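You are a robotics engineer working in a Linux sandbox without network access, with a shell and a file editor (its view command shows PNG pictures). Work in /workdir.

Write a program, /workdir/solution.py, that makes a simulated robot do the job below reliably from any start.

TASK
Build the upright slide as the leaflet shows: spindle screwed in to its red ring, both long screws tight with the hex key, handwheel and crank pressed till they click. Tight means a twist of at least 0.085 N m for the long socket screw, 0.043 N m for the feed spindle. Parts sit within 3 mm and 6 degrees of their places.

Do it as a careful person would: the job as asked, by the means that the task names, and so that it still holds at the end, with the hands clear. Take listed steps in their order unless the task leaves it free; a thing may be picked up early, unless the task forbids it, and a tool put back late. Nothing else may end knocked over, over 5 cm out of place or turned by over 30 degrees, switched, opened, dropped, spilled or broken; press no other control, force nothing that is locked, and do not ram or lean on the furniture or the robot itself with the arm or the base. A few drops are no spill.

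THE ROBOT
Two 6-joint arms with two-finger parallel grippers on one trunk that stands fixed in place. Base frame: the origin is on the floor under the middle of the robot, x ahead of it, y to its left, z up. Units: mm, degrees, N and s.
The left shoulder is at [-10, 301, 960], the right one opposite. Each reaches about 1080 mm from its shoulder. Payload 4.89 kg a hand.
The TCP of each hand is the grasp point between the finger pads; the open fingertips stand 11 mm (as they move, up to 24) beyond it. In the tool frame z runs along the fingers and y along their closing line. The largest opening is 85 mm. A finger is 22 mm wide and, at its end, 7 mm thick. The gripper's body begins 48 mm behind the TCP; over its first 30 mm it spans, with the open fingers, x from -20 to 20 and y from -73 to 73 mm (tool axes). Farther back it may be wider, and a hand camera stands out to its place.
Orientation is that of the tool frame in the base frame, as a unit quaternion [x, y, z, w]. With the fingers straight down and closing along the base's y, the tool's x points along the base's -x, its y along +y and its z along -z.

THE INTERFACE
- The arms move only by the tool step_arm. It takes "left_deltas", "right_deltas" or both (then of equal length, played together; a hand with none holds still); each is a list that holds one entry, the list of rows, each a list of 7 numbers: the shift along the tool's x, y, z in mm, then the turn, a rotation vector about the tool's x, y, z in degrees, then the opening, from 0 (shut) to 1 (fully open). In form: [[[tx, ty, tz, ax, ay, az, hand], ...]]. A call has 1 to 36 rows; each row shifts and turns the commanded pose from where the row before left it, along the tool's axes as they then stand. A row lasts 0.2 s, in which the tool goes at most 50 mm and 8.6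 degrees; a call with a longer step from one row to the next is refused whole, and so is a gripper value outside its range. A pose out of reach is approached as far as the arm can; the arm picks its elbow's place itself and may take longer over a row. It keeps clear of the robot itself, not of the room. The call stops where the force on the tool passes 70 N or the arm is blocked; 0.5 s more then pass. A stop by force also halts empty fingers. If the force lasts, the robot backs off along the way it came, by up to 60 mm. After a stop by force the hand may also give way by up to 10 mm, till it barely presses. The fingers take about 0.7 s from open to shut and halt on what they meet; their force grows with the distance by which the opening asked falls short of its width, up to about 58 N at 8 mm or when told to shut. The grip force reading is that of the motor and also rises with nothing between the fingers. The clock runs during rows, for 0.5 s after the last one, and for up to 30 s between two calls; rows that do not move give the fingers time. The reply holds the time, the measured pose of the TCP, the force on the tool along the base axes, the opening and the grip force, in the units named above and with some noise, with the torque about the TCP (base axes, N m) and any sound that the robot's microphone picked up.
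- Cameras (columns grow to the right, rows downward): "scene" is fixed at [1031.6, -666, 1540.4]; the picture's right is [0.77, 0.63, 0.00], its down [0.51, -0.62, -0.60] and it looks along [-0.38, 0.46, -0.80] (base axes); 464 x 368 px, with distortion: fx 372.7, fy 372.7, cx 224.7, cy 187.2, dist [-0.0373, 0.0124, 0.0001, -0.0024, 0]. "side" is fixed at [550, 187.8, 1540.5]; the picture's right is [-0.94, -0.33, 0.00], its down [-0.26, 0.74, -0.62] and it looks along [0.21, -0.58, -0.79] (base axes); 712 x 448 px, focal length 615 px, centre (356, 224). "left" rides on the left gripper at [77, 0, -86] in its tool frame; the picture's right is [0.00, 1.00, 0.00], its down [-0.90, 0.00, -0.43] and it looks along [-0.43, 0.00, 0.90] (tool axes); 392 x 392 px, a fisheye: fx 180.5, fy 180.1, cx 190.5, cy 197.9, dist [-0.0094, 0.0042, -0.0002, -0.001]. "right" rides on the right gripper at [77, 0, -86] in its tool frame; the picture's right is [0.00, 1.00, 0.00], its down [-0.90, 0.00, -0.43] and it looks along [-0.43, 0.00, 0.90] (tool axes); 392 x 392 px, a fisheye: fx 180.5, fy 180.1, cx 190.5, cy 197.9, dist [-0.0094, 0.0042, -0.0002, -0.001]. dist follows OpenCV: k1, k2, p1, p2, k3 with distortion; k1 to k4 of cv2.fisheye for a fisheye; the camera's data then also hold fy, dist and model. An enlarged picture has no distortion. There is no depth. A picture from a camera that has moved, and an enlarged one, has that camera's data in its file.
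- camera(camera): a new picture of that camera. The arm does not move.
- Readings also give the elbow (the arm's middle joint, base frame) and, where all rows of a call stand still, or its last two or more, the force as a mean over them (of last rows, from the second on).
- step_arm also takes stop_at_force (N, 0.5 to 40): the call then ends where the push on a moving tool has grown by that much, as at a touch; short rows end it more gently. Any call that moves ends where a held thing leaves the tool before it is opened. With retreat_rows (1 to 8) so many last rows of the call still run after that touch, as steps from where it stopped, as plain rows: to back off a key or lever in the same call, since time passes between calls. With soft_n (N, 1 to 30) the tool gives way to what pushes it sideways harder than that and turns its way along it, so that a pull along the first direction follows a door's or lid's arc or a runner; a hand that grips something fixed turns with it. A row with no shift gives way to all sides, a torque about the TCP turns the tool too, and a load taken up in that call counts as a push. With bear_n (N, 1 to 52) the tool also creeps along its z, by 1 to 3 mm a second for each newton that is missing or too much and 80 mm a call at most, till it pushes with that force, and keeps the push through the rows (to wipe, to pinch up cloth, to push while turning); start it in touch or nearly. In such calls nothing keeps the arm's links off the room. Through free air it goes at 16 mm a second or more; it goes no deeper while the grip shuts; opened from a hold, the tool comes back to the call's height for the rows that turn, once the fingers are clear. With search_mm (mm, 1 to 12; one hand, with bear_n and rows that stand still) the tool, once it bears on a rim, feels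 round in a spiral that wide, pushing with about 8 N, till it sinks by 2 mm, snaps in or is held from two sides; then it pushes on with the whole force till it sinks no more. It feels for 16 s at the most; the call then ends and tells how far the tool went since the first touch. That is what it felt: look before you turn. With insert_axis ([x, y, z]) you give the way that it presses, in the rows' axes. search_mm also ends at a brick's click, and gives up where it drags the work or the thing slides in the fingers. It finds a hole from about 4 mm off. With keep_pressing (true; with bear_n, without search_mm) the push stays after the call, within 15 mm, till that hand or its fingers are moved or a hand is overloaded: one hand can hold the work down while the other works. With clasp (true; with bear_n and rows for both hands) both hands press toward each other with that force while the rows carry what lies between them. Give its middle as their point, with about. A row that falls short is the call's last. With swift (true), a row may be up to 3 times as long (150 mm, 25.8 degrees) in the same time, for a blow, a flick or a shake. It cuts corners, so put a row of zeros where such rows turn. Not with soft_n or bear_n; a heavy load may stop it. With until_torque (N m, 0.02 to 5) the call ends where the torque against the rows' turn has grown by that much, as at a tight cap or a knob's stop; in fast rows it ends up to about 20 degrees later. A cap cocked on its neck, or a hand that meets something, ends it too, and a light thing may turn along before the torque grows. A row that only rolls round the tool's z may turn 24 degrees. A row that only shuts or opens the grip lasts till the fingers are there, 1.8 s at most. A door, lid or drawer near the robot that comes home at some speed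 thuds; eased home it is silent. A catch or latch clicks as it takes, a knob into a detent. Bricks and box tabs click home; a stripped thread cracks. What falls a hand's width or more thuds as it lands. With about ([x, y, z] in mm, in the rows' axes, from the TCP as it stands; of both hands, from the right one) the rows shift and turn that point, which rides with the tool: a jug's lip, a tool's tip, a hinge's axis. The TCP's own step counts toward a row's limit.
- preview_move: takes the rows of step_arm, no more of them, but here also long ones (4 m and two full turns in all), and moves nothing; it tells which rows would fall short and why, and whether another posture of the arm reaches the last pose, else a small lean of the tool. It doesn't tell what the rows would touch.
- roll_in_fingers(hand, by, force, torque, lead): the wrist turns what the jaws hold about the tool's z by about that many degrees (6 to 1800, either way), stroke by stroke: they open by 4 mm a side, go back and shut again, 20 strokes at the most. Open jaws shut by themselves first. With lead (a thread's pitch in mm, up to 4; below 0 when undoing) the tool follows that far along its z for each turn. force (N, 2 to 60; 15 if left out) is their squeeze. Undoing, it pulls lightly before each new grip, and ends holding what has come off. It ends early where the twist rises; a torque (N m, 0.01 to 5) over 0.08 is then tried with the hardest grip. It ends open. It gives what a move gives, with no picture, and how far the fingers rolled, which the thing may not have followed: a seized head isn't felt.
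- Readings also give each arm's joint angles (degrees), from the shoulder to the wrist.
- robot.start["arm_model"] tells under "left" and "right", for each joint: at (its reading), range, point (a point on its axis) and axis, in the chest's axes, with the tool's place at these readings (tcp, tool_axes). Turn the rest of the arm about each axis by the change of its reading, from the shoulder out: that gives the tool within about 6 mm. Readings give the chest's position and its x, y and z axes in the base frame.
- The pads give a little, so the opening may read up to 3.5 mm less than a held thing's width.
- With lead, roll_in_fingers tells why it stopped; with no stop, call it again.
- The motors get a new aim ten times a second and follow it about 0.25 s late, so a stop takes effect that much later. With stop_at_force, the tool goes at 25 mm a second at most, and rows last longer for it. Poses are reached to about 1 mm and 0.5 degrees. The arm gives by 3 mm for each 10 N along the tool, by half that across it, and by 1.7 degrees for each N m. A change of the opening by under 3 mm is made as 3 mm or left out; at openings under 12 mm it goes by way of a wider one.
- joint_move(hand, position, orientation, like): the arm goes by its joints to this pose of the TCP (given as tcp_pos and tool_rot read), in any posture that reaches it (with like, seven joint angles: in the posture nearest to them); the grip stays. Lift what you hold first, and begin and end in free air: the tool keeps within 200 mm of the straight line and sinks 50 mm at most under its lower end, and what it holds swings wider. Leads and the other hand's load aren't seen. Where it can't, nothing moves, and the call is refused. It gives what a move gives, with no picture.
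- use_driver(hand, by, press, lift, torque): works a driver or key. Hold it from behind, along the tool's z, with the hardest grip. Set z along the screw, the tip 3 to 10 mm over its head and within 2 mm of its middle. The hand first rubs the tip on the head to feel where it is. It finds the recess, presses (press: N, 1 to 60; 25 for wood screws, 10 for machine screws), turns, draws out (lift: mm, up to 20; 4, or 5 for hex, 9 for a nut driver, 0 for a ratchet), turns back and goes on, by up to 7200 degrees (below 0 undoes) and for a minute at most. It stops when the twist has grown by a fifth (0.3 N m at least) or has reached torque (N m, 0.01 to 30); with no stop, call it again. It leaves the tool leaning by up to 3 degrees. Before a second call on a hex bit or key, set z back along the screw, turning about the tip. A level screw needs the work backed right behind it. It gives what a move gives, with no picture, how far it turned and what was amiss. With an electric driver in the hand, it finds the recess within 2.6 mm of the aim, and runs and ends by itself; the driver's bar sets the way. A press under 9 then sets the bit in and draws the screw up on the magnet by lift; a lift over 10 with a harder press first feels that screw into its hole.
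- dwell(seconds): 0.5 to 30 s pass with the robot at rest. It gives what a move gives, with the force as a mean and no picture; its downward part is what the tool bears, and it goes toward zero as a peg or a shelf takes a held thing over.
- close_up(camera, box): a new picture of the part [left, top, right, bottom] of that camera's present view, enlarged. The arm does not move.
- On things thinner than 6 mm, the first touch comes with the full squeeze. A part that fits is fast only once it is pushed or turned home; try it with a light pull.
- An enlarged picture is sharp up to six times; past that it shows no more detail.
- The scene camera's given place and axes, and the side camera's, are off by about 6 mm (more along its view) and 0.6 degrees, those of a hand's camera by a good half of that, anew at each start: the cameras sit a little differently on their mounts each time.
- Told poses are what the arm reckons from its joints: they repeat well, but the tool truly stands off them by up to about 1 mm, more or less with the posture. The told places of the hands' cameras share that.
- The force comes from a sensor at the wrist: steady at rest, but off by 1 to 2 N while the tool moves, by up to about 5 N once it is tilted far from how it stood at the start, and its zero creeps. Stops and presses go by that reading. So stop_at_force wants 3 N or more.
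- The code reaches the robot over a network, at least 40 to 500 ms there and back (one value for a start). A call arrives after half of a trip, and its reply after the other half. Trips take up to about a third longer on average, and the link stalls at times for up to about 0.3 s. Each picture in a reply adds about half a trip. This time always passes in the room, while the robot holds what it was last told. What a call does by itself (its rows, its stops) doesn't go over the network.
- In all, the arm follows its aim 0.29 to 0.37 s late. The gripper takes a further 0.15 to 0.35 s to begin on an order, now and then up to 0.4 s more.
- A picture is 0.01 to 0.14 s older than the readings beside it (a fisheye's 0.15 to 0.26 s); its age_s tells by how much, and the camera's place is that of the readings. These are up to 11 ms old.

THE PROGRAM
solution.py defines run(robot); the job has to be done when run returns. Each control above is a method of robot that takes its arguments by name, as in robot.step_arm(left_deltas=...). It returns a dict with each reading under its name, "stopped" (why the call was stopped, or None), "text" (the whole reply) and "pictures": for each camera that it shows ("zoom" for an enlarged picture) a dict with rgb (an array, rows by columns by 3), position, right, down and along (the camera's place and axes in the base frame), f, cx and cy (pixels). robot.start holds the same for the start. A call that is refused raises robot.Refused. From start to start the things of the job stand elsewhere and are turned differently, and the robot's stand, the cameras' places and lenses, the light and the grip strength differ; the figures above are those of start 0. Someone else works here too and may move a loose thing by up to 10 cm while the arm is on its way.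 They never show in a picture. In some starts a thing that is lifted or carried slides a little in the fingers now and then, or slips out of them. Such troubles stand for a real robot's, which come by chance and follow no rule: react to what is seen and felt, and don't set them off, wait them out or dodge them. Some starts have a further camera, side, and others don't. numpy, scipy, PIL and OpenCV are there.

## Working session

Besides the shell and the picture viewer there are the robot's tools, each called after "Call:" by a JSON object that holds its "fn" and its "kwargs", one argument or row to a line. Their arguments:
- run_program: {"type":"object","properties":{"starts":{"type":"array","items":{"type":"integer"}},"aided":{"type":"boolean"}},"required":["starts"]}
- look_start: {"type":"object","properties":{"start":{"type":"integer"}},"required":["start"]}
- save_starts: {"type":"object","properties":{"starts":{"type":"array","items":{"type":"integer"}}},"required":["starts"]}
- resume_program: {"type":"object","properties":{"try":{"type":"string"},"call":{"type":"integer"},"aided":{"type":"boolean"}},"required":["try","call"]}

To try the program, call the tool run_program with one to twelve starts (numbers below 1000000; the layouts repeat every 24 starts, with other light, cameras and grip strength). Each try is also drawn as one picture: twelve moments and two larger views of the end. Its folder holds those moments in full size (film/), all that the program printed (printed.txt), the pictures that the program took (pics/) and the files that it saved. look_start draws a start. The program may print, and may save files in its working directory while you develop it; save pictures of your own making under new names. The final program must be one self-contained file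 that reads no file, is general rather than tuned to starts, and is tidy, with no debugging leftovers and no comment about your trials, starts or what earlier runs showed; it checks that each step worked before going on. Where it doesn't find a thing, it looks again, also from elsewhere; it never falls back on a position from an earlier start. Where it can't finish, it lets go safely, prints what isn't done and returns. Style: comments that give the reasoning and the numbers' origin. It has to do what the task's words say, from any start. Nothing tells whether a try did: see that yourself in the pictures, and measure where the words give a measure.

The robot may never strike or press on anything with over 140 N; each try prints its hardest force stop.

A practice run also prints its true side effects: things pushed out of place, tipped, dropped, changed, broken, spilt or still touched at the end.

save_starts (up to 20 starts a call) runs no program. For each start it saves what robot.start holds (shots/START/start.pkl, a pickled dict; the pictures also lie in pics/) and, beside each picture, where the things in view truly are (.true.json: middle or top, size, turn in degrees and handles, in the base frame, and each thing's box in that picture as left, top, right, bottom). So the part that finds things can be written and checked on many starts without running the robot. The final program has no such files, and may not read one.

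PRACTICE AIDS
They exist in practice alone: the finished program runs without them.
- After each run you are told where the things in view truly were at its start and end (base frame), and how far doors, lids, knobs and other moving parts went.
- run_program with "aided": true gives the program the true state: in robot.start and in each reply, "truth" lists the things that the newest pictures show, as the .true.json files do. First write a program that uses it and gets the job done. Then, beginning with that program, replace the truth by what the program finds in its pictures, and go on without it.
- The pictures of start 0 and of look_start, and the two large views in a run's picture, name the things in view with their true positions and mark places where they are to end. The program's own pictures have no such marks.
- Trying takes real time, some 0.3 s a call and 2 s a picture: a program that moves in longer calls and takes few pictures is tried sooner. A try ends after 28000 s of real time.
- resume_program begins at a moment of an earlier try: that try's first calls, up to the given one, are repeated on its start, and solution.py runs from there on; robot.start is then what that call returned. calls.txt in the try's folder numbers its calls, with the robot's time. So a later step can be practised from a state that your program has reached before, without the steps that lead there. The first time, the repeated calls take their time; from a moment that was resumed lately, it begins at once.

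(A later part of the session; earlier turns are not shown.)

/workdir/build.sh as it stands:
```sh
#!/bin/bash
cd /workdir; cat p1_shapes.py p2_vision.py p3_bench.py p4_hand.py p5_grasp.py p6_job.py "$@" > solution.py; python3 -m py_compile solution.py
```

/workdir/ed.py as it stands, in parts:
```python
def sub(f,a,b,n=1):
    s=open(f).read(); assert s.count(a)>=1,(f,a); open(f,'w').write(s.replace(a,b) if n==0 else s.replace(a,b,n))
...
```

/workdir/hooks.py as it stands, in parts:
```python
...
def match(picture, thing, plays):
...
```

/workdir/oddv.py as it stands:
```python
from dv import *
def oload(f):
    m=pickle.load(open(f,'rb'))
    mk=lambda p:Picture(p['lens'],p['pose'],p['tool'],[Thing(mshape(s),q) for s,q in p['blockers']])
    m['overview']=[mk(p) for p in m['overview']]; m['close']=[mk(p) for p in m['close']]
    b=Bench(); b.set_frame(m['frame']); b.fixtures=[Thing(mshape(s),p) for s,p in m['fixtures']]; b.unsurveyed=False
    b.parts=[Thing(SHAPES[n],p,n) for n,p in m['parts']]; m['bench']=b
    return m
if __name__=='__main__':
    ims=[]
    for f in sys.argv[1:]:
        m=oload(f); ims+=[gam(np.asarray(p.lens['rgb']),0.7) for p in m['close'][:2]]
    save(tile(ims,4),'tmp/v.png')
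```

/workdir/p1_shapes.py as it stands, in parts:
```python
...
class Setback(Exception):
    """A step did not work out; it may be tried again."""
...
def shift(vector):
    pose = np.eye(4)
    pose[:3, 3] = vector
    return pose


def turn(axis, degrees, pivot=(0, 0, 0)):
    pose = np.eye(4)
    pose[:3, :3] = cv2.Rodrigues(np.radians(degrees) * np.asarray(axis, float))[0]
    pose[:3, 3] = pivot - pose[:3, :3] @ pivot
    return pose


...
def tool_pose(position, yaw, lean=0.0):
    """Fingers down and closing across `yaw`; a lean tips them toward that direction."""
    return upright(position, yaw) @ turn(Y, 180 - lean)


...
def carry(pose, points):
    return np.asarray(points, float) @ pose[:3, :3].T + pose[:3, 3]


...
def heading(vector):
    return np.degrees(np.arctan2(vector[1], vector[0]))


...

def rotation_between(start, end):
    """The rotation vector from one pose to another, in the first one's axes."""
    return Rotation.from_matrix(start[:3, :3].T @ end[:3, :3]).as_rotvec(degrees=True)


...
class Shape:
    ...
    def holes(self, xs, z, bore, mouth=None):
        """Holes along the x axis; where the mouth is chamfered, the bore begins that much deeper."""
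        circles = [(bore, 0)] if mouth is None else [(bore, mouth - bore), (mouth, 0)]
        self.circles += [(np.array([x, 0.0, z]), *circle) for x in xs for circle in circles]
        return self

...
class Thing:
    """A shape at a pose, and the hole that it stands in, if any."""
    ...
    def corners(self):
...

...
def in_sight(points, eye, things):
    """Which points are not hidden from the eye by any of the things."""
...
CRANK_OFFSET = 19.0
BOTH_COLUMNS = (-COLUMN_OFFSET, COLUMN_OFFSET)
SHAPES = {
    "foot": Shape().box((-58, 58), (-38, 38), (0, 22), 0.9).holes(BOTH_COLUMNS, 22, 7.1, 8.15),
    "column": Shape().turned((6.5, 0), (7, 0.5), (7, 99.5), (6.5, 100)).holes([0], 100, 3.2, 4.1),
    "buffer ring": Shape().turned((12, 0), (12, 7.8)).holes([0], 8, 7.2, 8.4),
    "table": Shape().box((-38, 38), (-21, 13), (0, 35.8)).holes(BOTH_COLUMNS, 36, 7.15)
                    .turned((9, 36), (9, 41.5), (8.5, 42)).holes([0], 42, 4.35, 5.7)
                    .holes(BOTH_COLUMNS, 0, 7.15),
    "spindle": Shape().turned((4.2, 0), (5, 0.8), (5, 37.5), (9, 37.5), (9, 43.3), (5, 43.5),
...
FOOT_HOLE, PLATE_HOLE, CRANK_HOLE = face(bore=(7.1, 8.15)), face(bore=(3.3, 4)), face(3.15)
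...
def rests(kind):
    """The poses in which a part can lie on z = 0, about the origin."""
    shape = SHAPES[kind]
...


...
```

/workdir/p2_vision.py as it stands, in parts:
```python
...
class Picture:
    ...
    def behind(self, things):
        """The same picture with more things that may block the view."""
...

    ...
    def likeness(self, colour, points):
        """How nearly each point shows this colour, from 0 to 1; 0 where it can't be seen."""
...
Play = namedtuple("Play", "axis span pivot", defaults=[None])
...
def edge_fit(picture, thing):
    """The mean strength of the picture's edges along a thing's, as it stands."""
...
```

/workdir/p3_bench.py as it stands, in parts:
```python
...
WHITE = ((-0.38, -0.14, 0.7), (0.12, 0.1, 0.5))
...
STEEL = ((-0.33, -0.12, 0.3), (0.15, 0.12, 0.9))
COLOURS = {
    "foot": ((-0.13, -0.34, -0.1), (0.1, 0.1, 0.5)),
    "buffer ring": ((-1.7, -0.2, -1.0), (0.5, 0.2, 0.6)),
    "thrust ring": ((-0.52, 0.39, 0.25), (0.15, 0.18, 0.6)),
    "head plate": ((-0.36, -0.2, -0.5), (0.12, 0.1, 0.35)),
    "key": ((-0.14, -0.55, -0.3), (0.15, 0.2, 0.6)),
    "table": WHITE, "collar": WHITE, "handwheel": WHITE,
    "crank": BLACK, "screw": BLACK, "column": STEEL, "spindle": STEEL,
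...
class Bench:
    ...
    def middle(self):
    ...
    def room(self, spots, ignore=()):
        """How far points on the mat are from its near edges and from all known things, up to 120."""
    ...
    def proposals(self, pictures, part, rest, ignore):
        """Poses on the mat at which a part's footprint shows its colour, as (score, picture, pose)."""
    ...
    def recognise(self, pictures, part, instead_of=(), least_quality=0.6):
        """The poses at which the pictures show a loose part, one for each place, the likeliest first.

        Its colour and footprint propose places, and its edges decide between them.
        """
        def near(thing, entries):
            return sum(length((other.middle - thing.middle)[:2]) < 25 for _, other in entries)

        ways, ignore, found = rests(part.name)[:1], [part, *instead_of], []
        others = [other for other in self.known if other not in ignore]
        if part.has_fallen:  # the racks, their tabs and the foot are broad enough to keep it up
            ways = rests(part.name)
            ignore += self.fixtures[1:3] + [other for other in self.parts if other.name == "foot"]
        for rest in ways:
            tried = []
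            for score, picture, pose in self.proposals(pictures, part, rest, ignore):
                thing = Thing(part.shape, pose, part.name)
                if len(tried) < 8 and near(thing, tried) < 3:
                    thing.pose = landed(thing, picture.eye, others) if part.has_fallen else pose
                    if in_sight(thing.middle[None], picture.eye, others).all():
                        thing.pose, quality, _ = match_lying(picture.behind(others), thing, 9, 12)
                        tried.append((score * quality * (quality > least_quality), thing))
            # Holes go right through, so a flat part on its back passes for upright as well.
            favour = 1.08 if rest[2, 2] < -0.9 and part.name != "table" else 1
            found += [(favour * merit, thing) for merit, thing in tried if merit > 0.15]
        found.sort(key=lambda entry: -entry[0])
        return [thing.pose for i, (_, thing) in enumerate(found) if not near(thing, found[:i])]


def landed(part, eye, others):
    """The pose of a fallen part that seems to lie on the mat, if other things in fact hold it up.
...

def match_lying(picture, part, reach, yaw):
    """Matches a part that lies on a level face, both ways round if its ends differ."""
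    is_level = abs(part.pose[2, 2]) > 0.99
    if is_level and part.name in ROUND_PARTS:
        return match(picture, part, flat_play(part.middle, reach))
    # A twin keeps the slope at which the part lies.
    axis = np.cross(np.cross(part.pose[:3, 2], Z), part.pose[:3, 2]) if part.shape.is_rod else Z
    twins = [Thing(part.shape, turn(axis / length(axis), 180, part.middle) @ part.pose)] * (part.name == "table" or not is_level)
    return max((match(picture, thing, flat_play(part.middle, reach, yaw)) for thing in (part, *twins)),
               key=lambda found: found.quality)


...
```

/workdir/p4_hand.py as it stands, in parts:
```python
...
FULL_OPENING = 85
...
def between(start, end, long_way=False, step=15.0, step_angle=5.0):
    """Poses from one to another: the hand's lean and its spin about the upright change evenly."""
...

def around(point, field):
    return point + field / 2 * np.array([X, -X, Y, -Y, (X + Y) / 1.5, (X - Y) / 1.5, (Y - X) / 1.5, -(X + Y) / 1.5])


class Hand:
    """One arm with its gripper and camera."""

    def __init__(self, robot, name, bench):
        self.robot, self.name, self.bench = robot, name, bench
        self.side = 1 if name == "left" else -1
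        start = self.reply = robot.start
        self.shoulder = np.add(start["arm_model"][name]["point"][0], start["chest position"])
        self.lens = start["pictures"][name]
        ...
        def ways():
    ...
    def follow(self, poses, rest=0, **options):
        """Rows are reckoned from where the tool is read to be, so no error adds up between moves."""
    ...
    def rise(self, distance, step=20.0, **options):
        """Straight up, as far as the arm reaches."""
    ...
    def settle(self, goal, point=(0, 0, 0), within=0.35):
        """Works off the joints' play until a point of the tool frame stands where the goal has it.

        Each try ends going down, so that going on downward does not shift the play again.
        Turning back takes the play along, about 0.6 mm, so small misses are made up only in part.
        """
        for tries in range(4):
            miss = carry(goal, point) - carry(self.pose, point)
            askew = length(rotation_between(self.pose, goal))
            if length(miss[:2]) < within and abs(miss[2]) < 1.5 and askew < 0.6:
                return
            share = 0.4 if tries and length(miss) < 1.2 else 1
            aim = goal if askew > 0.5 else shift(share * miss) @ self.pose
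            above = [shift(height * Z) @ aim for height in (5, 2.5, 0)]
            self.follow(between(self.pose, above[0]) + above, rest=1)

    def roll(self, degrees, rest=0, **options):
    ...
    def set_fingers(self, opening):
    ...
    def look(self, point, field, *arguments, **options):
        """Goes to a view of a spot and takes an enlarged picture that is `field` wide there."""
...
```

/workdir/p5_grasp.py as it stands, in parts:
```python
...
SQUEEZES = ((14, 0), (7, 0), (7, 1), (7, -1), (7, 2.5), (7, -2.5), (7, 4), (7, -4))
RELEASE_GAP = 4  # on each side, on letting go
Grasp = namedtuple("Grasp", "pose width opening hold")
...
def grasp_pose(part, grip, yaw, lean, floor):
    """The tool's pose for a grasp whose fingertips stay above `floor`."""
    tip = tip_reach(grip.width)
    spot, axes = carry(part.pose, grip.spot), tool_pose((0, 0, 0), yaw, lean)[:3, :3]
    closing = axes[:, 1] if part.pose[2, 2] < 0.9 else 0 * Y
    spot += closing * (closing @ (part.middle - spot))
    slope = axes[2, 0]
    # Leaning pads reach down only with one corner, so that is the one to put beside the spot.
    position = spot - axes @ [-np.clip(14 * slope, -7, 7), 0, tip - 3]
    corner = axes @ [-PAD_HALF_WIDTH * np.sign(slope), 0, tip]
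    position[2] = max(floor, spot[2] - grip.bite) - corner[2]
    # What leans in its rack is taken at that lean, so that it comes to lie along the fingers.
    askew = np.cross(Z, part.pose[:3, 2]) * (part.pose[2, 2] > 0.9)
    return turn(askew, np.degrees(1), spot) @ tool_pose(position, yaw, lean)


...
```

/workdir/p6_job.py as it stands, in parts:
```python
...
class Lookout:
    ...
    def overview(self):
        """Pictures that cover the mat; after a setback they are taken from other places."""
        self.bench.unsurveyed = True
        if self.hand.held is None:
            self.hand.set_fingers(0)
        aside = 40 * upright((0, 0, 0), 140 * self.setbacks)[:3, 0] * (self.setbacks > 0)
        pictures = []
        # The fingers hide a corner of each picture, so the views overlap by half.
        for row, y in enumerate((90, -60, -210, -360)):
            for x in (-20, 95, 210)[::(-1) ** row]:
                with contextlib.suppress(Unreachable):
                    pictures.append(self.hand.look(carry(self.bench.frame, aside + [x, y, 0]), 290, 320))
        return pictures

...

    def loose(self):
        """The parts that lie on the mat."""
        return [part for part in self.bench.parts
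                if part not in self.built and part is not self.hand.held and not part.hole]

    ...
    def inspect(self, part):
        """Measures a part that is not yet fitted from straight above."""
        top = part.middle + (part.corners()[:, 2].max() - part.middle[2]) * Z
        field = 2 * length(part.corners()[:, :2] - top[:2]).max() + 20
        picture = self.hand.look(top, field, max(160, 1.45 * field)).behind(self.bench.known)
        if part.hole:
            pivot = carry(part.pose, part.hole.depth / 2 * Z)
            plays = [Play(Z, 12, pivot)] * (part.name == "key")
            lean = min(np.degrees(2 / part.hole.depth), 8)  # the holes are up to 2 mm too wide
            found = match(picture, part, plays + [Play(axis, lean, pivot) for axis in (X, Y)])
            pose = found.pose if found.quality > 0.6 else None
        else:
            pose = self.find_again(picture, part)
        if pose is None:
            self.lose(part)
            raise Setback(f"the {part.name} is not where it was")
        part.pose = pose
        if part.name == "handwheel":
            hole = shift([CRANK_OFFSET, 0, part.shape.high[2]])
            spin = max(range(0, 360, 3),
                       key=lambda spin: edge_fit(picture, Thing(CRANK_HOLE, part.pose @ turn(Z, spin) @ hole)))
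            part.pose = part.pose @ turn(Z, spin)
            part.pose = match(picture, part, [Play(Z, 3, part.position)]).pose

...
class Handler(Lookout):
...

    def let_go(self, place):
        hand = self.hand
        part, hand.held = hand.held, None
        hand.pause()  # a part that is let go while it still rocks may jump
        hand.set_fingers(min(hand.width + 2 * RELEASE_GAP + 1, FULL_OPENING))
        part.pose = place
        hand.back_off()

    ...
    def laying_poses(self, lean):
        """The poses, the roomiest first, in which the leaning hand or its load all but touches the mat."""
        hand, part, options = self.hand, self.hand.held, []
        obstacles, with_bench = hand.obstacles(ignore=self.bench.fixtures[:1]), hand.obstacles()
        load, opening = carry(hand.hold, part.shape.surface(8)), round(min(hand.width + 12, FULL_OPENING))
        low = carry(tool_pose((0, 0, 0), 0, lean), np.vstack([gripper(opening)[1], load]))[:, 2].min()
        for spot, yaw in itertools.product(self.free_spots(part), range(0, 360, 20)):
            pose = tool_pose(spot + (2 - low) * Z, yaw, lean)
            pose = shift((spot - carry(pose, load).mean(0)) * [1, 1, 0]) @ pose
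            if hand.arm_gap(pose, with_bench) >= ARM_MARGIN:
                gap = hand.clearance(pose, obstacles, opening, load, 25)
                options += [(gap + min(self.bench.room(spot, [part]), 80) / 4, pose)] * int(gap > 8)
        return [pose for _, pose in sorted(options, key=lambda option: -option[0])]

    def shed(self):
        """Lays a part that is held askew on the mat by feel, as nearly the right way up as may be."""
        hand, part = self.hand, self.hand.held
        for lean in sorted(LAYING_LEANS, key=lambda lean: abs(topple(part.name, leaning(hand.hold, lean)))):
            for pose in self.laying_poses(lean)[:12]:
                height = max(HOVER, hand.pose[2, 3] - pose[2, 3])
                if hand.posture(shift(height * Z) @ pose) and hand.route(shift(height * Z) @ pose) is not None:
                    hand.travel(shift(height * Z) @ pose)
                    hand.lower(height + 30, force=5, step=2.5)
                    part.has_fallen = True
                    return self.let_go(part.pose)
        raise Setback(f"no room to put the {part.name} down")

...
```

```bash
cd /workdir && cat > e20.py <<'E'
from ed import *
sub('p1_shapes.py',"""                    .holes(BOTH_COLUMNS, 0, 7.15),""","""                    .holes(BOTH_COLUMNS, 0, 7.15).holes([0], 0, 5),""")
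sub('p3_bench.py','''COLOURS = {''','''BRASS = ((-0.52, 0.39, 0.25), (0.15, 0.18, 0.6))
COLOURS = {''')
sub('p3_bench.py','''    "thrust ring": ((-0.52, 0.39, 0.25), (0.15, 0.18, 0.6)),
''','')
sub('p3_bench.py','''    "table": WHITE, "collar"''','''    "thrust ring": BRASS, "table": WHITE, "collar"''')
between('p3_bench.py','''        ways, ignore, found = rests(part.name)[:1]''','''        found.sort(key''','''        ways, ignore, found = rests(part.name), [part, *instead_of], []
        others = [other for other in self.known if other not in ignore]
        # The racks, their tabs and the foot are broad enough to keep up a part that falls flat on them.
        perches = self.fixtures[1:3] + [other for other in self.parts if other.name == "foot"]
        for rest in ways if part.has_fallen else ways[:1]:
            may_perch, tried = part.has_fallen and np.isclose(abs(rest[2, 2]), abs(ways[0][2, 2])), []
            for score, picture, pose in self.proposals(pictures, part, rest, ignore + perches * int(may_perch)):
                thing = Thing(part.shape, pose, part.name)
                if len(tried) < 8 and near(thing, tried) < 3:
                    thing.pose = landed(thing, picture.eye, others) if may_perch else pose
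                    if in_sight(thing.middle[None], picture.eye, others).all():
                        thing.pose, quality, _ = match_lying(picture.behind(others), thing, 9, 12)
                        tried.append((score * quality * (quality > least_quality), thing))
            # Its holes go right through, so a head plate on its back passes for upright as well.
            favour = 1.08 if rest[2, 2] < -0.9 and part.name == "head plate" else 1
            found += [(favour * merit, thing) for merit, thing in tried if merit > 0.15]
''')
sub('p3_bench.py','''def match_lying(picture''','''def find_crank_hole(picture, pose):
    """How clearly a picture shows the hole of a handwheel, and the wheel's pose turned to suit it."""
    hole = shift([CRANK_OFFSET, 0, SHAPES["handwheel"].high[2]])
    poses = [pose @ turn(Z, spin) for spin in range(0, 360, 3)]
    fits = [edge_fit(picture, Thing(CRANK_HOLE, pose @ hole)) for pose in poses]
    return max(fits), poses[np.argmax(fits)]


def which_way_up(picture, part, pose):
    """Flips the pose of a table or handwheel if need be: only their tops show the nut or the hole."""
    if abs(pose[2, 2]) < 0.9 or part.name not in ("table", "handwheel"):
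        return pose
    top = part.shape.high * Z
    down, up = sorted([pose, pose @ turn(Y, 180, top / 2)], key=lambda pose: pose[2, 2])
    if part.name == "table":
        return up if picture.likeness(BRASS, around(carry(up, top), 15)).max() > 0.4 else down
    return up if find_crank_hole(picture, up)[0] > 0.4 else down  # a hole gives 0.5 or more, a bare face 0.3


def match_lying(picture''')
# 'around' belongs with the poses
between('p4_hand.py','def around(point','class Hand:','')
sub('p1_shapes.py','''def rotation_between(''','''def around(point, width):
    """Eight points on a level circle."""
    angles = np.radians(range(0, 360, 45))
    return point + width / 2 * (np.outer(np.cos(angles), X) + np.outer(np.sin(angles), Y))


def rotation_between(''')
between('p6_job.py','''            hole = shift([CRANK_OFFSET, 0, part.shape.high[2]])''','''            part.pose = match(picture, part, [Play(Z, 3''','''            _, part.pose = find_crank_hole(picture, pose)
''')
between('p6_job.py','''        with contextlib.suppress(Unreachable):
            picture = self.hand.look(spot, field, max(160''','''    def loose(self)''','''        level_hand = tool_pose(spot, heading(-self.hand.pose[:3, 0]))
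        with contextlib.suppress(Unreachable):
            picture = self.hand.look(spot, field, max(160, 1.45 * field), level_hand)
            for pose in self.bench.recognise([picture], part, least_quality=0.72):
                return which_way_up(picture, part, pose)
        return None

''')
sub('p5_grasp.py','''    slope = axes[2, 0]
''','''    if grip.direction is not None:  # a toppled block would wedge deep between the fingers
        spot[2] = max(spot[2], part.corners()[:, 2].max() - 14)
    slope = axes[2, 0]
''')
sub('p6_job.py','''    def let_go(self, place):''','''    def let_go(self, place, gap=RELEASE_GAP):''')
sub('p6_job.py','''hand.set_fingers(min(hand.width + 2 * RELEASE_GAP + 1, FULL_OPENING))''','''hand.set_fingers(min(hand.width + 2 * gap + 1, FULL_OPENING))''')
sub('p6_job.py','''round(min(hand.width + 12, FULL_OPENING))''','''round(min(hand.width + 2 * TOPPLE_GAP, FULL_OPENING))''')
sub('p6_job.py','''options += [(gap + min(self.bench.room(spot, [part]), 80) / 4, pose)] * int(gap > 8)''','''options += [(gap + min(self.bench.room(spot, [part]), 90) / 2, pose)] * int(gap > 8)''')
sub('p6_job.py','''                    return self.let_go(part.pose)
        raise Setback(f"no room to put the {part.name} down")''','''                    self.let_go(part.pose, TOPPLE_GAP)
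                    hand.rise(60, stop_at_force=10)
                    return hand.set_fingers(0)
        raise Setback(f"no room to put the {part.name} down")''')
sub('p5_grasp.py','''RELEASE_GAP = 4  # on each side, on letting go''','''RELEASE_GAP, TOPPLE_GAP = 4, 10  # on each side of a part that is let go at rest, or to fall over''')
sub('p4_hand.py','''            self.follow(between(self.pose, above[0]) + above, rest=1)
''','''            if self.follow(between(self.pose, above[0]) + above, rest=1):
                raise Setback("the hand has met something")
''')
E
python3 e20.py && ./build.sh && python3 t_odd.py runs/044_start14/odd0{28,35,37}.pkl runs/044_start16/odd006.pkl | cut -c1-330
```

```text
runs/044_start14/odd028.pkl crank [ 737. -349.  746.] 90 -74.0
   overview [([-48.0, 255.0, 13.0], 180), ([219.0, 132.0, 1.0], 90)] 9.3s
       (956,-217,7 z0.0 s0.66 q0.63) (689,-94,19 z-1.0 s0.76 q0.75)
runs/044_start14/odd035.pkl crank [ 737. -349.  746.] 90 -74.0
   overview [([-48.0, 255.0, 13.0], 180), ([0.0, -1.0, 1.0], 90), ([22.0, 263.0, 7.0], 90)] 7.5s
       (737,-350,7 z0.0 s0.68 q0.81) (737,-350,7 z0.0 s0.65 q0.79) (736,-350,7 z0.0 s0.64 q0.77) (759,-86,13 z0.0 s0.21 q0.83) (689,-94,19 z-1.0 s0.76 q0.75) (751,-348,19 z-1.0 s0.51 q0.78)
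runs/044_start14/odd037.pkl crank [ 737. -349.  746.] 90 -74.0
   close [] 0.7s
      
runs/044_start16/odd006.pkl table [ 669. -406.  778.] 90 102.0
   close [] 3.3s
      Traceback (most recent call last):
  File "/workdir/t_odd.py", line 16, in <module>
    save(tile(ims,3),'tmp/v.png')
         ~~~~^^^^^^^
  File "/workdir/dv.py", line 19, in tile
    def tile(ims,cols): return vstack([hstack(ims[i:i+cols]) for i in range(0,len(ims),cols)])
                               ~~~~~~^^^^^^^^^^^^^^^^^^^^^^^^^^^^^^^^^^^^^^^^^^^^^^^^^^^^^^^^^
  File "/workdir/tools.py", line 65, in vstack
    w=max(i.shape[1] for i in ims); return np.vstack([np.pad(i,((0,0),(0,w-i.shape[1]),(0,0))) for i in ims])
ValueError: max() iterable argument is empty
```

```bash
cd /workdir && cp hooks_rec.py tmp/h.py && echo "_FLIPS = (); _BUILD = False" >> tmp/h.py && ./build.sh hooks.py tmp/h.py
```

```text
(no output)
```

Call:
{"fn": "run_program", "kwargs": {
  "starts": [0,1],
  "aided": true
}}

```text
start 0: the program ran to its end; ended at 2988 s after 1673 calls; force stops 0; side effects: slide table was dropped, not set down; slide wheel was dropped, not set down; slide column a was dropped, not set down; picture: runs/045_start0/film.png
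truly, at the start (base frame, mm): slide foot middle [836.0, -300.0, 751.0], turned 58.0 degrees; guide column middle [685.0, -190.0, 794.0], turned -90.0 degrees; red buffer ring middle [665.0, -272.0, 744.0], turned 32.0 degrees; guide column middle [730.0, -190.0, 794.0], turned -90.0 degrees; red buffer ring middle [836.0, -531.0, 744.0], turned -68.0 degrees; slide table middle [633.0, -77.0, 761.0], turned -90.0 degrees; thrust ring middle [671.0, -317.0, 743.0], turned 68.0 degrees; head plate middle [703.0, -364.0, 748.0], turned -175.0 degrees; graduated collar middle [652.0, -508.0, 746.0], turned -6.0 degrees; long socket screw middle [684.0, -122.0, 806.0], turned -90.0 degrees; long socket screw middle [720.0, -122.0, 806.0], turned -90.0 degrees; feed spindle middle [775.0, -190.0, 786.0], turned -90.0 degrees; slide handwheel middle [710.0, -440.0, 748.0], turned 87.0 degrees; crank handle middle [613.0, -183.0, 746.0], turned 57.0 degrees; stepped shaft middle [680.0, -10.0, 774.0], turned -90.0 degrees; short shaft middle [715.0, -10.0, 767.0], turned -90.0 degrees
truly, at the end (base frame, mm): slide foot middle [836.0, -300.0, 751.0], turned 58.0 degrees; guide column middle [708.0, -294.0, 747.0], turned -6.0 degrees; red buffer ring middle [670.0, -272.0, 744.0], turned 33.0 degrees; guide column middle [747.0, -217.0, 747.0], turned 87.0 degrees; red buffer ring middle [904.0, -335.0, 744.0], turned -139.0 degrees; slide table middle [640.0, -120.0, 779.0], turned -149.0 degrees; thrust ring middle [896.0, -301.0, 743.0], turned 99.0 degrees; head plate middle [681.0, -374.0, 748.0], turned -172.0 degrees; graduated collar middle [965.0, -391.0, 746.0], turned -54.0 degrees; long socket screw middle [901.0, -228.0, 744.0], turned 15.0 degrees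; long socket screw middle [940.0, -326.0, 744.0], turned 37.0 degrees; feed spindle middle [778.0, -609.0, 749.0], turned 43.0 degrees; slide handwheel middle [714.0, -494.0, 748.0], turned -100.0 degrees; crank handle middle [621.0, -193.0, 747.0], turned 58.0 degrees; stepped shaft middle [680.0, -10.0, 774.0], turned -90.0 degrees; short shaft middle [715.0, -10.0, 767.0], turned -90.0 degrees
  setback: the column left the fingers
  setback: the column is not where it was
  setback: the column left the fingers
  setback: the column is not where it was
  setback: the buffer ring left the fingers
  setback: the buffer ring is not where it was
  setback: the buffer ring left the fingers
  setback: the table left the fingers
  setback: the table is not where it was
  setback: not found: table
  setback: not found: table
  setback: not found: table
  setback: not found: table
  setback: not found: table
  setback: not found: table
  setback: not found: table
  setback: not found: table
  setback: not found: table
  setback: not found: table
  setback: the spindle left the fingers
  setback: the spindle is not where it was
  setback: the thrust ring left the fingers
  setback: the thrust ring is not where it was
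  setback: the head plate left the fingers
  setback: the screw left the fingers
  setback: the screw is not where it was
  setback: the screw is not where it was
  setback: the screw is not where it was
  setback: not found: screw
  setback: not found: screw
  setback: the screw left the fingers
  setback: the screw is not where it was
  setback: the screw is not where it was
  setback: the fingers did not close on the screw
  setback: the screw is not where it was
  setback: no way to take hold of the screw
  setback: the screw is not where it was
  setback: the screw is not where it was
  setback: the screw is not where it was
  setback: no way to take hold of the screw
  setback: the screw is not where it was
  setback: not found: screw
  setback: the key left the fingers
  setback: the key is not where it was
  setback: the collar left the fingers
  setback: the collar is not where it was
  setback: the collar left the fingers
  setback: the collar is not where it was
  setback: the handwheel left the fingers
  setback: the handwheel is not where it was
  setback: the fingers did not close on the handwheel
  setback: the fingers did not close on the handwheel
  setback: not found: handwheel
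  setback: the handwheel is not where it was
  setback: the crank left the fingers

start 1: the program ran to its end; ended at 1503 s after 664 calls; force stops 0; side effects: none; picture: runs/045_start1/film.png
truly, at the start (base frame, mm): slide foot middle [874.0, -286.0, 751.0], turned 123.0 degrees; guide column middle [735.0, -90.0, 794.0], turned -90.0 degrees; red buffer ring middle [807.0, -153.0, 744.0], turned -26.0 degrees; guide column middle [780.0, -90.0, 794.0], turned -90.0 degrees; red buffer ring middle [670.0, -341.0, 744.0], turned -8.0 degrees; slide table middle [680.0, -104.0, 761.0], turned 87.0 degrees; thrust ring middle [673.0, -8.0, 743.0], turned 109.0 degrees; head plate middle [745.0, -310.0, 748.0], turned -180.0 degrees; graduated collar middle [926.0, -404.0, 746.0], turned 179.0 degrees; long socket screw middle [734.0, -22.0, 806.0], turned -90.0 degrees; long socket screw middle [770.0, -22.0, 806.0], turned -90.0 degrees; feed spindle middle [825.0, -90.0, 786.0], turned -90.0 degrees; slide handwheel middle [766.0, -417.0, 748.0], turned 80.0 degrees; crank handle middle [724.0, -195.0, 746.0], turned 115.0 degrees; stepped shaft middle [730.0, 90.0, 774.0], turned -90.0 degrees; short shaft middle [765.0, 90.0, 767.0], turned -90.0 degrees
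truly, at the end (base frame, mm): slide foot middle [874.0, -286.0, 751.0], turned 123.0 degrees; guide column middle [896.0, -201.0, 747.0], turned 38.0 degrees; red buffer ring middle [814.0, -167.0, 744.0], turned -29.0 degrees; guide column middle [865.0, -208.0, 764.0], turned -162.0 degrees; red buffer ring middle [922.0, -259.0, 744.0], turned -7.0 degrees; slide table middle [780.0, -240.0, 761.0], turned 87.0 degrees; thrust ring middle [691.0, -30.0, 743.0], turned 73.0 degrees; head plate middle [728.0, -331.0, 748.0], turned 0.0 degrees; graduated collar middle [925.0, -405.0, 746.0], turned 179.0 degrees; long socket screw middle [882.0, -146.0, 744.0], turned 66.0 degrees; long socket screw middle [683.0, -243.0, 743.0], turned 45.0 degrees; feed spindle middle [960.0, -233.0, 749.0], turned -64.0 degrees; slide handwheel middle [766.0, -417.0, 748.0], turned 80.0 degrees; crank handle middle [724.0, -195.0, 746.0], turned 115.0 degrees; blue hex key middle [885.0, -174.0, 796.0], turned 131.0 degrees; leaflet middle [1107.0, -251.0, 873.0], turned -95.0 degrees
  setback: the column left the fingers
  setback: the column is not where it was
  setback: the column left the fingers
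  setback: the column is not where it was
  setback: the buffer ring left the fingers
  setback: the buffer ring left the fingers
  setback: the buffer ring is not where it was
  setback: the table left the fingers
  setback: the spindle left the fingers
  setback: the spindle is not where it was
  setback: the thrust ring left the fingers
  setback: the head plate left the fingers
  setback: the head plate is not where it was
  setback: the screw left the fingers
  setback: the screw is not where it was
  setback: the screw left the fingers
  setback: the screw is not where it was
  setback: the key left the fingers
  setback: the key is not where it was
  setback: the key is not where it was
  setback: the key is not where it was
  setback: not found: key
  setback: not found: key
  setback: not found: key
  setback: not found: key
  setback: not found: key
  setback: not found: key
  setback: not found: key
  setback: not found: key
  setback: no place from which to look
  setback: no place from which to look
  setback: no place from which to look
```

```bash
cd /workdir; grep -h "@@" runs/045_start0/log.txt | cut -c1-200 | awk '/seen/{n++; if(n>7) next} /DROP/{n=0} {print}'; echo; grep -h "@@" runs/045_start1/log.txt | cut -c1-200 | awk '/seen/{n++; if(n>7) next} /DROP/{n=0} {print}'
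```

```text
[ 121.8| 65] @@ DROP at 4.1 column -> [  23. -104.    8.] tilt 90 low -3
[ 151.9| 93] @@   seen 6 12 [(23.0, -104.0, 7.0, 90), (39.0, -79.0, 50.0, 0), (20.0, -59.0, 50.0, 0), (-88.0, -389.0, 7.0, 90)] truly [  23. -104.    8.] tilt 90 low -3
[ 159.6| 96] @@   seen 7 1 [(23.0, -104.0, 7.0, 90)] truly [  23. -104.    8.] tilt 90 low -3
[ 162.2| 99] @@   seen 8 1 [(23.0, -104.0, 7.0, 90)] truly [  23. -104.    8.] tilt 90 low -3
[ 162.2|100] @@ RESULT ok 2 setbacks [  23. -104.    8.] tilt 90 low -3 off 1 tilt 90
[ 187.1|114] @@ DROP at 4.2 column -> [ 62. -27.   8.] tilt 90 low 0
[ 219.1|142] @@   seen 11 12 [(61.0, -27.0, 7.0, 90)] truly [ 62. -27.   8.] tilt 90 low 0
[ 228.2|145] @@   seen 12 1 [(61.0, -27.0, 7.0, 90)] truly [ 62. -27.   8.] tilt 90 low 0
[ 230.6|148] @@   seen 13 1 [(62.0, -27.0, 7.0, 90)] truly [ 62. -27.   8.] tilt 90 low 0
[ 230.6|149] @@ RESULT ok 2 setbacks [ 62. -27.   8.] tilt 90 low 0 off 1 tilt 90
[ 260.6|164] @@ DROP at 4.9 buffer ring -> [ 215. -150.    5.] tilt 0 low 0
[ 266.1|168] @@   seen 15 1 [] truly [ 215. -150.    5.] tilt 0 low 0
[ 297.7|195] @@   seen 16 12 [(208.0, -155.0, 12.0, 90)] truly [ 215. -150.    5.] tilt 0 low 0
[ 304.0|198] @@   seen 17 1 [(215.0, -150.0, 4.0, 0)] truly [ 215. -150.    5.] tilt 0 low 0
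[ 306.5|201] @@   seen 18 1 [(215.0, -150.0, 4.0, 0)] truly [ 215. -150.    5.] tilt 0 low 0
[ 306.5|202] @@ RESULT ok 2 setbacks [ 215. -150.    5.] tilt 0 low 0 off 1 tilt 0
[ 333.7|218] @@ DROP at 2.8 buffer ring -> [-15. -82.   5.] tilt 0 low 0
[ 336.6|222] @@   seen 20 1 [(-15.0, -82.0, 4.0, 0)] truly [-15. -82.   5.] tilt 0 low 0
[ 336.6|223] @@ RESULT ok 1 setbacks [-15. -82.   5.] tilt 0 low 0 off 1 tilt 0
[ 365.8|239] @@ DROP at 4.0 table -> [-45.  70.  40.] tilt 83 low 0
[ 368.0|242] @@   seen 23 1 [] truly [-45.  70.  40.] tilt 83 low 0
[ 399.5|268] @@   seen 24 12 [(-30.0, 82.0, 38.0, 90)] truly [-45.  70.  40.] tilt 83 low 0
[ 422.9|271] @@   seen 25 1 [] truly [-45.  70.  40.] tilt 83 low 0
[ 464.8|298] @@   seen 26 24 [(36.0, -242.0, 38.0, 90), (36.0, -268.0, 38.0, 90), (-42.0, 74.0, 17.0, 90), (8.0, -111.0, 17.0, 90)] truly [-45.  70.  40.] tilt 83 low 0
[ 497.5|301] @@   seen 27 1 [] truly [-45.  70.  40.] tilt 83 low 0
[ 501.8|304] @@   seen 28 1 [] truly [-45.  70.  40.] tilt 83 low 0
[ 508.2|307] @@   seen 29 1 [] truly [-45.  70.  40.] tilt 83 low 0
[1289.0|588] @@ RESULT FAILED 12 setbacks [-45.  70.  40.] tilt 83 low 0 
[1394.5|627] @@ DROP at 2.5 spindle -> [150.  -9.  10.] tilt 91 low -4
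[1426.5|655] @@   seen 63 12 [(149.0, -8.0, 9.0, 93)] truly [150.  -9.  10.] tilt 91 low -4
[1434.9|658] @@   seen 64 1 [(149.0, -9.0, 9.0, 93)] truly [150.  -9.  10.] tilt 91 low -4
[1437.2|661] @@   seen 65 1 [(149.0, -9.0, 9.0, 93)] truly [150.  -9.  10.] tilt 91 low -4
[1478.3|681] @@   seen 66 1 [(131.0, -290.0, 9.0, 90)] truly [ 132. -290.   10.] tilt 97 low -8
[1478.3|682] @@ RESULT ok 2 setbacks [ 132. -290.   10.] tilt 97 low -8 off 1 tilt 90
[1504.3|696] @@ DROP at 4.9 thrust ring -> [ 212. -110.    4.] tilt 0 low 0
[1507.8|700] @@   seen 68 1 [] truly [ 212. -110.    4.] tilt 0 low 0
[1548.8|728] @@   seen 69 12 [(-43.0, 65.0, 10.0, 90), (211.0, -111.0, 4.0, 0)] truly [ 212. -110.    4.] tilt 0 low 0
[1557.7|731] @@   seen 70 1 [] truly [ 212. -110.    4.] tilt 0 low 0
[1563.8|736] @@   seen 71 1 [(211.0, -110.0, 4.0, 0)] truly [ 212. -110.    4.] tilt 0 low 0
[1566.2|739] @@   seen 72 1 [(212.0, -110.0, 4.0, 0)] truly [ 212. -110.    4.] tilt 0 low 0
[1566.2|740] @@ RESULT ok 2 setbacks [ 212. -110.    4.] tilt 0 low 0 off 1 tilt 0
[1622.8|773] @@ DROP at 2.7 head plate -> [  -4. -184.    9.] tilt 0 low 0
[1624.7|776] @@   seen 76 1 [(-4.0, -184.0, 8.0, 0)] truly [  -4. -184.    9.] tilt 0 low 0
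[1624.7|777] @@ RESULT ok 1 setbacks [  -4. -184.    9.] tilt 0 low 0 off 1 tilt 0
[1654.1|792] @@ DROP at 6.4 screw -> [216. -38.   5.] tilt 89 low -4
[1688.5|820] @@   seen 79 12 [(51.0, 50.0, 15.0, 90), (178.0, -135.0, 11.0, 90), (210.0, -20.0, 5.0, 90)] truly [216. -38.   5.] tilt 89 low -4
[1696.3|823] @@   seen 80 1 [] truly [216. -38.   5.] tilt 89 low -4
[1699.5|826] @@   seen 81 1 [(216.0, -41.0, 5.0, 90)] truly [216. -38.   5.] tilt 89 low -4
[1702.7|829] @@   seen 82 1 [] truly [216. -38.   5.] tilt 89 low -4
[1733.0|855] @@   seen 83 12 [(52.0, -21.0, 23.0, 90), (-62.0, 98.0, 5.0, 90), (-73.0, 57.0, 5.0, 90), (222.0, -63.0, 5.0, 90)] truly [216. -38.   5.] tilt 89 low -4
[1740.6|858] @@   seen 84 1 [] truly [216. -38.   5.] tilt 89 low -4
[1743.6|861] @@   seen 85 1 [] truly [216. -38.   5.] tilt 89 low -4
[1947.9|983] @@ RESULT ok 6 setbacks [216. -38.   5.] tilt 89 low -4 off 29 tilt 90
[1975.7|997] @@ DROP at 6.4 screw -> [ 250. -140.    5.] tilt 89 low -5
[2007.9|1025] @@   seen 105 12 [(57.0, -22.0, 27.0, 81), (244.0, -136.0, 7.0, 87), (263.0, -159.0, 5.0, 90), (232.0, -110.0, 15.0, 102)] truly [ 250. -140.    5.] tilt 89 low -5
[2015.1|1028] @@   seen 106 1 [(44.0, 51.0, 11.0, 90)] truly [ 250. -140.    5.] tilt 89 low -5
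[2017.5|1031] @@   seen 107 1 [] truly [ 250. -140.    5.] tilt 89 low -5
[2058.3|1058] @@   seen 108 12 [(250.0, -142.0, 7.0, 87), (50.0, -22.0, 17.0, 90), (180.0, -132.0, 11.0, 90), (205.0, -4.0, 9.0, 93)] truly [ 250. -140.    5.] tilt 89 low -5
[2065.7|1061] @@   seen 109 1 [(250.0, -140.0, 9.0, 90)] truly [ 250. -140.    5.] tilt 89 low -5
[2067.9|1064] @@   seen 110 1 [(253.0, -144.0, 7.0, 93)] truly [ 250. -140.    5.] tilt 89 low -5
[2092.3|1079] @@   seen 111 1 [] truly [ 254. -137.    5.] tilt 89 low -4
[2342.7|1287] @@ RESULT FAILED 12 setbacks [216. -38.   5.] tilt 89 low -4 
[2436.6|1328] @@ DROP at 3.2 key -> [137.  27.  12.] tilt 90 low 0
[2467.6|1356] @@   seen 137 12 [(138.0, 28.0, 8.0, 90)] truly [137.  27.  12.] tilt 90 low 0
[2476.2|1359] @@   seen 138 1 [(137.0, 27.0, 8.0, 90)] truly unseen
[2479.4|1362] @@   seen 139 1 [(137.0, 27.0, 8.0, 90)] truly unseen
[2479.4|1363] @@ RESULT ok 2 setbacks unseen 
[2507.2|1377] @@ DROP at 5.6 collar -> [ 205. -165.   13.] tilt 90 low -4
[2510.2|1380] @@   seen 141 1 [] truly [ 205. -165.   13.] tilt 90 low -4
[2551.5|1407] @@   seen 142 12 [(204.0, -164.0, 13.0, 90), (-50.0, 82.0, 13.0, 90)] truly [ 205. -165.   13.] tilt 90 low -4
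[2559.2|1410] @@   seen 143 1 [(205.0, -164.0, 13.0, 90)] truly [ 205. -165.   13.] tilt 90 low -4
[2561.5|1413] @@   seen 144 1 [(205.0, -164.0, 13.0, 90)] truly [ 205. -165.   13.] tilt 90 low -4
[2584.8|1427] @@   seen 145 1 [] truly [ 280. -201.    7.] tilt 0 low 0
[2614.6|1453] @@   seen 146 12 [(279.0, -201.0, 6.0, 0), (-67.0, 67.0, 13.0, 90), (-31.0, 58.0, 13.0, 90)] truly [ 280. -201.    7.] tilt 0 low 0
[2622.8|1456] @@   seen 147 1 [(279.0, -201.0, 6.0, 0)] truly [ 280. -201.    7.] tilt 0 low 0
[2625.2|1460] @@ RESULT ok 4 setbacks [ 280. -201.    7.] tilt 0 low 0 off 1 tilt 0
[2654.6|1474] @@ DROP at 6.5 handwheel -> [ 122. -267.    9.] tilt 180 low 0
[2656.8|1477] @@   seen 151 1 [] truly [ 122. -267.    9.] tilt 180 low 0
[2687.3|1503] @@   seen 152 12 [(124.0, -271.0, 16.0, 0), (22.0, -96.0, 27.0, 90), (18.0, -129.0, 27.0, 90), (96.0, -247.0, 27.0, 90)] truly [ 122. -267.    9.] tilt 180 low 0
[2696.5|1506] @@   seen 153 1 [(122.0, -270.0, 20.0, 0)] truly [ 122. -267.    9.] tilt 180 low 0
[2699.1|1509] @@   seen 154 1 [(125.0, -268.0, 20.0, 0)] truly [ 122. -267.    9.] tilt 180 low 0
[2719.4|1521] @@   seen 155 1 [(122.0, -269.0, 20.0, 0)] truly [ 122. -267.    9.] tilt 180 low 0
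[2766.9|1555] @@   seen 156 12 [(120.0, -271.0, 16.0, 0), (30.0, -112.0, 27.0, 90), (32.0, -80.0, 27.0, 90)] truly [ 121. -269.    9.] tilt 180 low 0
[2777.8|1558] @@   seen 157 1 [] truly [ 121. -269.    9.] tilt 180 low 0
[2955.0|1654] @@ RESULT ok 6 setbacks [  29. -304.    9.] tilt 0 low 0 off 1 tilt 0
[2984.6|1669] @@ DROP at 2.9 crank -> [-64.  -3.   8.] tilt 90 low -1
[2986.9|1672] @@   seen 173 1 [(-64.0, -3.0, 6.0, 90)] truly [-64.  -3.   8.] tilt 90 low -1
[2986.9|1673] @@ RESULT ok 1 setbacks [-64.  -3.   8.] tilt 90 low -1 off 1 tilt 90

[ 137.8| 66] @@ DROP at 4.6 column -> [ 161. -111.    6.] tilt 90 low -3
[ 175.8| 94] @@   seen 6 12 [(162.0, -112.0, 7.0, 90), (104.0, -226.0, 23.0, 96)] truly [ 161. -111.    6.] tilt 90 low -3
[ 184.6| 97] @@   seen 7 1 [(162.0, -112.0, 7.0, 90)] truly [ 161. -111.    6.] tilt 90 low -3
[ 187.7|100] @@   seen 8 1 [(162.0, -112.0, 7.0, 90)] truly [ 161. -111.    6.] tilt 90 low -3
[ 187.7|101] @@ RESULT ok 2 setbacks [ 161. -111.    6.] tilt 90 low -3 off 1 tilt 90
[ 217.4|116] @@ DROP at 3.5 column -> [105. -80.  49.] tilt 0 low 0
[ 255.6|145] @@   seen 11 12 [(157.0, -130.0, 50.0, 0), (106.0, -80.0, 50.0, 0), (163.0, -104.0, 15.0, 96), (102.0, -207.0, 21.0, 81)] truly [105. -80.  49.] tilt 0 low 0
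[ 266.7|148] @@   seen 12 1 [] truly [105. -80.  49.] tilt 0 low 0
[ 269.6|151] @@   seen 13 1 [(106.0, -80.0, 50.0, 0)] truly [105. -80.  49.] tilt 0 low 0
[ 272.4|154] @@   seen 14 1 [(106.0, -80.0, 50.0, 0)] truly [105. -80.  49.] tilt 0 low 0
[ 272.4|155] @@ RESULT ok 2 setbacks [105. -80.  49.] tilt 0 low 0 off 1 tilt 0
[ 300.2|169] @@ DROP at 3.5 buffer ring -> [ 79. -77.   3.] tilt 0 low 0
[ 302.7|172] @@   seen 16 1 [(79.0, -77.0, 4.0, 0)] truly [ 79. -77.   3.] tilt 0 low 0
[ 302.7|173] @@ RESULT ok 1 setbacks [ 79. -77.   3.] tilt 0 low 0 off 1 tilt 0
[ 332.9|187] @@ DROP at 6.5 buffer ring -> [ 208. -193.    3.] tilt 0 low 0
[ 337.1|191] @@   seen 18 1 [] truly [ 208. -193.    3.] tilt 0 low 0
[ 382.0|218] @@   seen 19 12 [(209.0, -194.0, 4.0, 0)] truly [ 208. -193.    3.] tilt 0 low 0
[ 389.3|221] @@   seen 20 1 [(208.0, -194.0, 4.0, 0)] truly [ 208. -193.    3.] tilt 0 low 0
[ 392.3|224] @@   seen 21 1 [(208.0, -193.0, 4.0, 0)] truly [ 208. -193.    3.] tilt 0 low 0
[ 392.3|225] @@ RESULT ok 2 setbacks [ 208. -193.    3.] tilt 0 low 0 off 1 tilt 0
[ 459.6|261] @@ DROP at 2.9 table -> [  45. -150.   20.] tilt 0 low 0
[ 462.2|264] @@   seen 27 1 [(45.0, -150.0, 21.0, 0)] truly [  45. -150.   20.] tilt 0 low 0
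[ 462.2|265] @@ RESULT ok 1 setbacks [  45. -150.   20.] tilt 0 low 0 off 1 tilt 0
[ 494.6|280] @@ DROP at 6.2 spindle -> [ 223. -140.    8.] tilt 97 low -6
[ 541.2|309] @@   seen 30 12 [(224.0, -141.0, 9.0, 90)] truly [ 223. -140.    8.] tilt 97 low -6
[ 549.9|312] @@   seen 31 1 [(223.0, -141.0, 9.0, 90)] truly [ 223. -140.    8.] tilt 97 low -6
[ 553.1|315] @@   seen 32 1 [(223.0, -141.0, 9.0, 90)] truly [ 223. -140.    8.] tilt 97 low -6
[ 553.1|316] @@ RESULT ok 2 setbacks [ 223. -140.    8.] tilt 97 low -6 off 1 tilt 90
[ 586.6|333] @@ DROP at 3.7 thrust ring -> [-44.  60.   2.] tilt 0 low 0
[ 589.6|336] @@   seen 34 1 [(-44.0, 60.0, 4.0, 0)] truly [-44.  60.   2.] tilt 0 low 0
[ 589.6|337] @@ RESULT ok 1 setbacks [-44.  60.   2.] tilt 0 low 0 off 1 tilt 0
[ 628.3|356] @@ DROP at 6.2 head plate -> [ 179. -271.   20.] tilt 19 low 0
[ 631.1|359] @@   seen 37 1 [] truly [ 179. -271.   20.] tilt 19 low 0
[ 675.2|386] @@   seen 38 12 [(178.0, -275.0, 30.0, 0)] truly [ 179. -271.   20.] tilt 19 low 0
[ 693.0|389] @@   seen 39 1 [(181.0, -273.0, 30.0, 0)] truly [ 179. -271.   20.] tilt 19 low 0
[ 697.3|392] @@   seen 40 1 [(181.0, -273.0, 30.0, 0)] truly [ 179. -271.   20.] tilt 19 low 0
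[ 735.8|410] @@   seen 41 1 [(-7.0, -241.0, 8.0, 0)] truly [  -7. -241.    7.] tilt 0 low 0
[ 735.8|411] @@ RESULT ok 2 setbacks [  -7. -241.    7.] tilt 0 low 0 off 1 tilt 0
[ 765.0|424] @@ DROP at 5.3 screw -> [145. -60.   3.] tilt 89 low -3
[ 810.3|453] @@   seen 44 12 [(157.0, -66.0, 5.0, 90), (49.0, -17.0, 11.0, 90), (49.0, 20.0, 9.0, 90)] truly [145. -60.   3.] tilt 89 low -3
[ 818.2|456] @@   seen 45 1 [(146.0, -61.0, 5.0, 90)] truly [145. -60.   3.] tilt 89 low -3
[ 821.1|459] @@   seen 46 1 [(146.0, -61.0, 5.0, 90)] truly [145. -60.   3.] tilt 89 low -3
[ 821.1|460] @@ RESULT ok 2 setbacks [145. -60.   3.] tilt 89 low -3 off 2 tilt 90
[ 846.9|473] @@ DROP at 3.1 screw -> [ 45. -40.  28.] tilt 113 low -2
[ 884.6|502] @@   seen 49 12 [(43.0, -25.0, 31.0, 69)] truly [ 45. -40.  28.] tilt 113 low -2
[ 892.8|505] @@   seen 50 1 [(45.0, -39.0, 27.0, 108)] truly [ 45. -40.  28.] tilt 113 low -2
[ 895.7|508] @@   seen 51 1 [(45.0, -41.0, 25.0, 111)] truly [ 45. -40.  28.] tilt 113 low -2
[ 935.7|527] @@   seen 52 1 [(-51.0, -154.0, 5.0, 90)] truly [ -52. -153.    2.] tilt 89 low -4
[ 935.7|528] @@ RESULT ok 2 setbacks [ -52. -153.    2.] tilt 89 low -4 off 3 tilt 90
[ 967.2|542] @@ DROP at 4.7 key -> [150. -84.  55.] tilt 170 low 0
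[1004.2|570] @@   seen 55 12 [(182.0, -46.0, 10.0, 84), (115.0, -111.0, 14.0, 78), (96.0, -208.0, 26.0, 114)] truly [150. -84.  55.] tilt 170 low 0
[1012.9|573] @@   seen 56 1 [] truly [150. -84.  55.] tilt 170 low 0
[1016.5|576] @@   seen 57 1 [] truly [150. -84.  55.] tilt 170 low 0
[1020.6|579] @@   seen 58 1 [] truly [150. -84.  55.] tilt 170 low 0
[1059.2|607] @@   seen 60 12 [(128.0, -197.0, 28.0, 87)] truly [150. -84.  55.] tilt 170 low 0
[1067.2|610] @@   seen 61 1 [(178.0, -47.0, 12.0, 81)] truly [150. -84.  55.] tilt 170 low 0
[1071.7|613] @@   seen 62 1 [] truly [150. -84.  55.] tilt 170 low 0
[1402.1|654] @@ RESULT FAILED 12 setbacks [150. -84.  55.] tilt 170 low 0 
[1480.4|657] @@ DROP at 5.9 collar -> [ 190. -315.    5.] tilt 0 low 0
[1480.4|658] @@ RESULT ok 1 setbacks [ 190. -315.    5.] tilt 0 low 0 off 1 tilt 0
[1489.6|660] @@ DROP at 5.0 handwheel -> [  31. -327.    7.] tilt 0 low 0
[1489.6|661] @@ RESULT ok 1 setbacks [  31. -327.    7.] tilt 0 low 0 off 1 tilt 0
[1498.6|663] @@ DROP at 5.4 crank -> [ -11. -105.    5.] tilt 90 low 0
[1498.6|664] @@ RESULT ok 1 setbacks [ -11. -105.    5.] tilt 90 low 0 off 3 tilt 90
```

```bash
cd /workdir && python3 oddv.py runs/045_start0/odd0{25,80,81,82}.pkl runs/045_start0/odd{106,109,110,111}.pkl; grep -n "1402.1\|no place from" runs/045_start1/log.txt | head; grep -B12 -m1 "no place from" runs/045_start1/log.txt | cut -c1-200
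```

```text
409:[1120.1|638] look RAISED no place from which to look
413:[1127.3|640] look RAISED no place from which to look
414:[1127.3|640] look RAISED no place from which to look
415:[1127.3|640] look RAISED no place from which to look
416:[1127.3|640] look RAISED no place from which to look
417:[1127.3|640] look RAISED no place from which to look
418:[1127.3|640] look RAISED no place from which to look
419:[1127.3|640] look RAISED no place from which to look
420:[1127.3|640] look RAISED no place from which to look
421:[1127.3|640] look RAISED no place from which to look
[1071.7|613] ##   setback: the key is not where it was
[1077.7|616] look tilt 0 dist 321 f 307 cpu 0.2
[1080.6|618] look tilt 0 dist 321 f 393 cpu 0.2
[1091.0|621] look tilt 0 dist 320 f 393 cpu 0.2
[1093.8|623] look tilt 0 dist 319 f 390 cpu 0.2
[1096.4|625] look tilt 0 dist 320 f 390 cpu 0.2
[1098.9|627] look tilt 0 dist 320 f 394 cpu 0.2
[1101.7|629] look tilt 0 dist 320 f 394 cpu 0.2
[1104.2|631] look tilt 0 dist 320 f 390 cpu 0.2
[1106.8|633] look tilt 0 dist 320 f 390 cpu 0.2
[1117.5|636] look tilt 0 dist 320 f 422 cpu 0.3
[1120.1|638] look tilt 0 dist 320 f 422 cpu 0.2
[1120.1|638] look RAISED no place from which to look
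```

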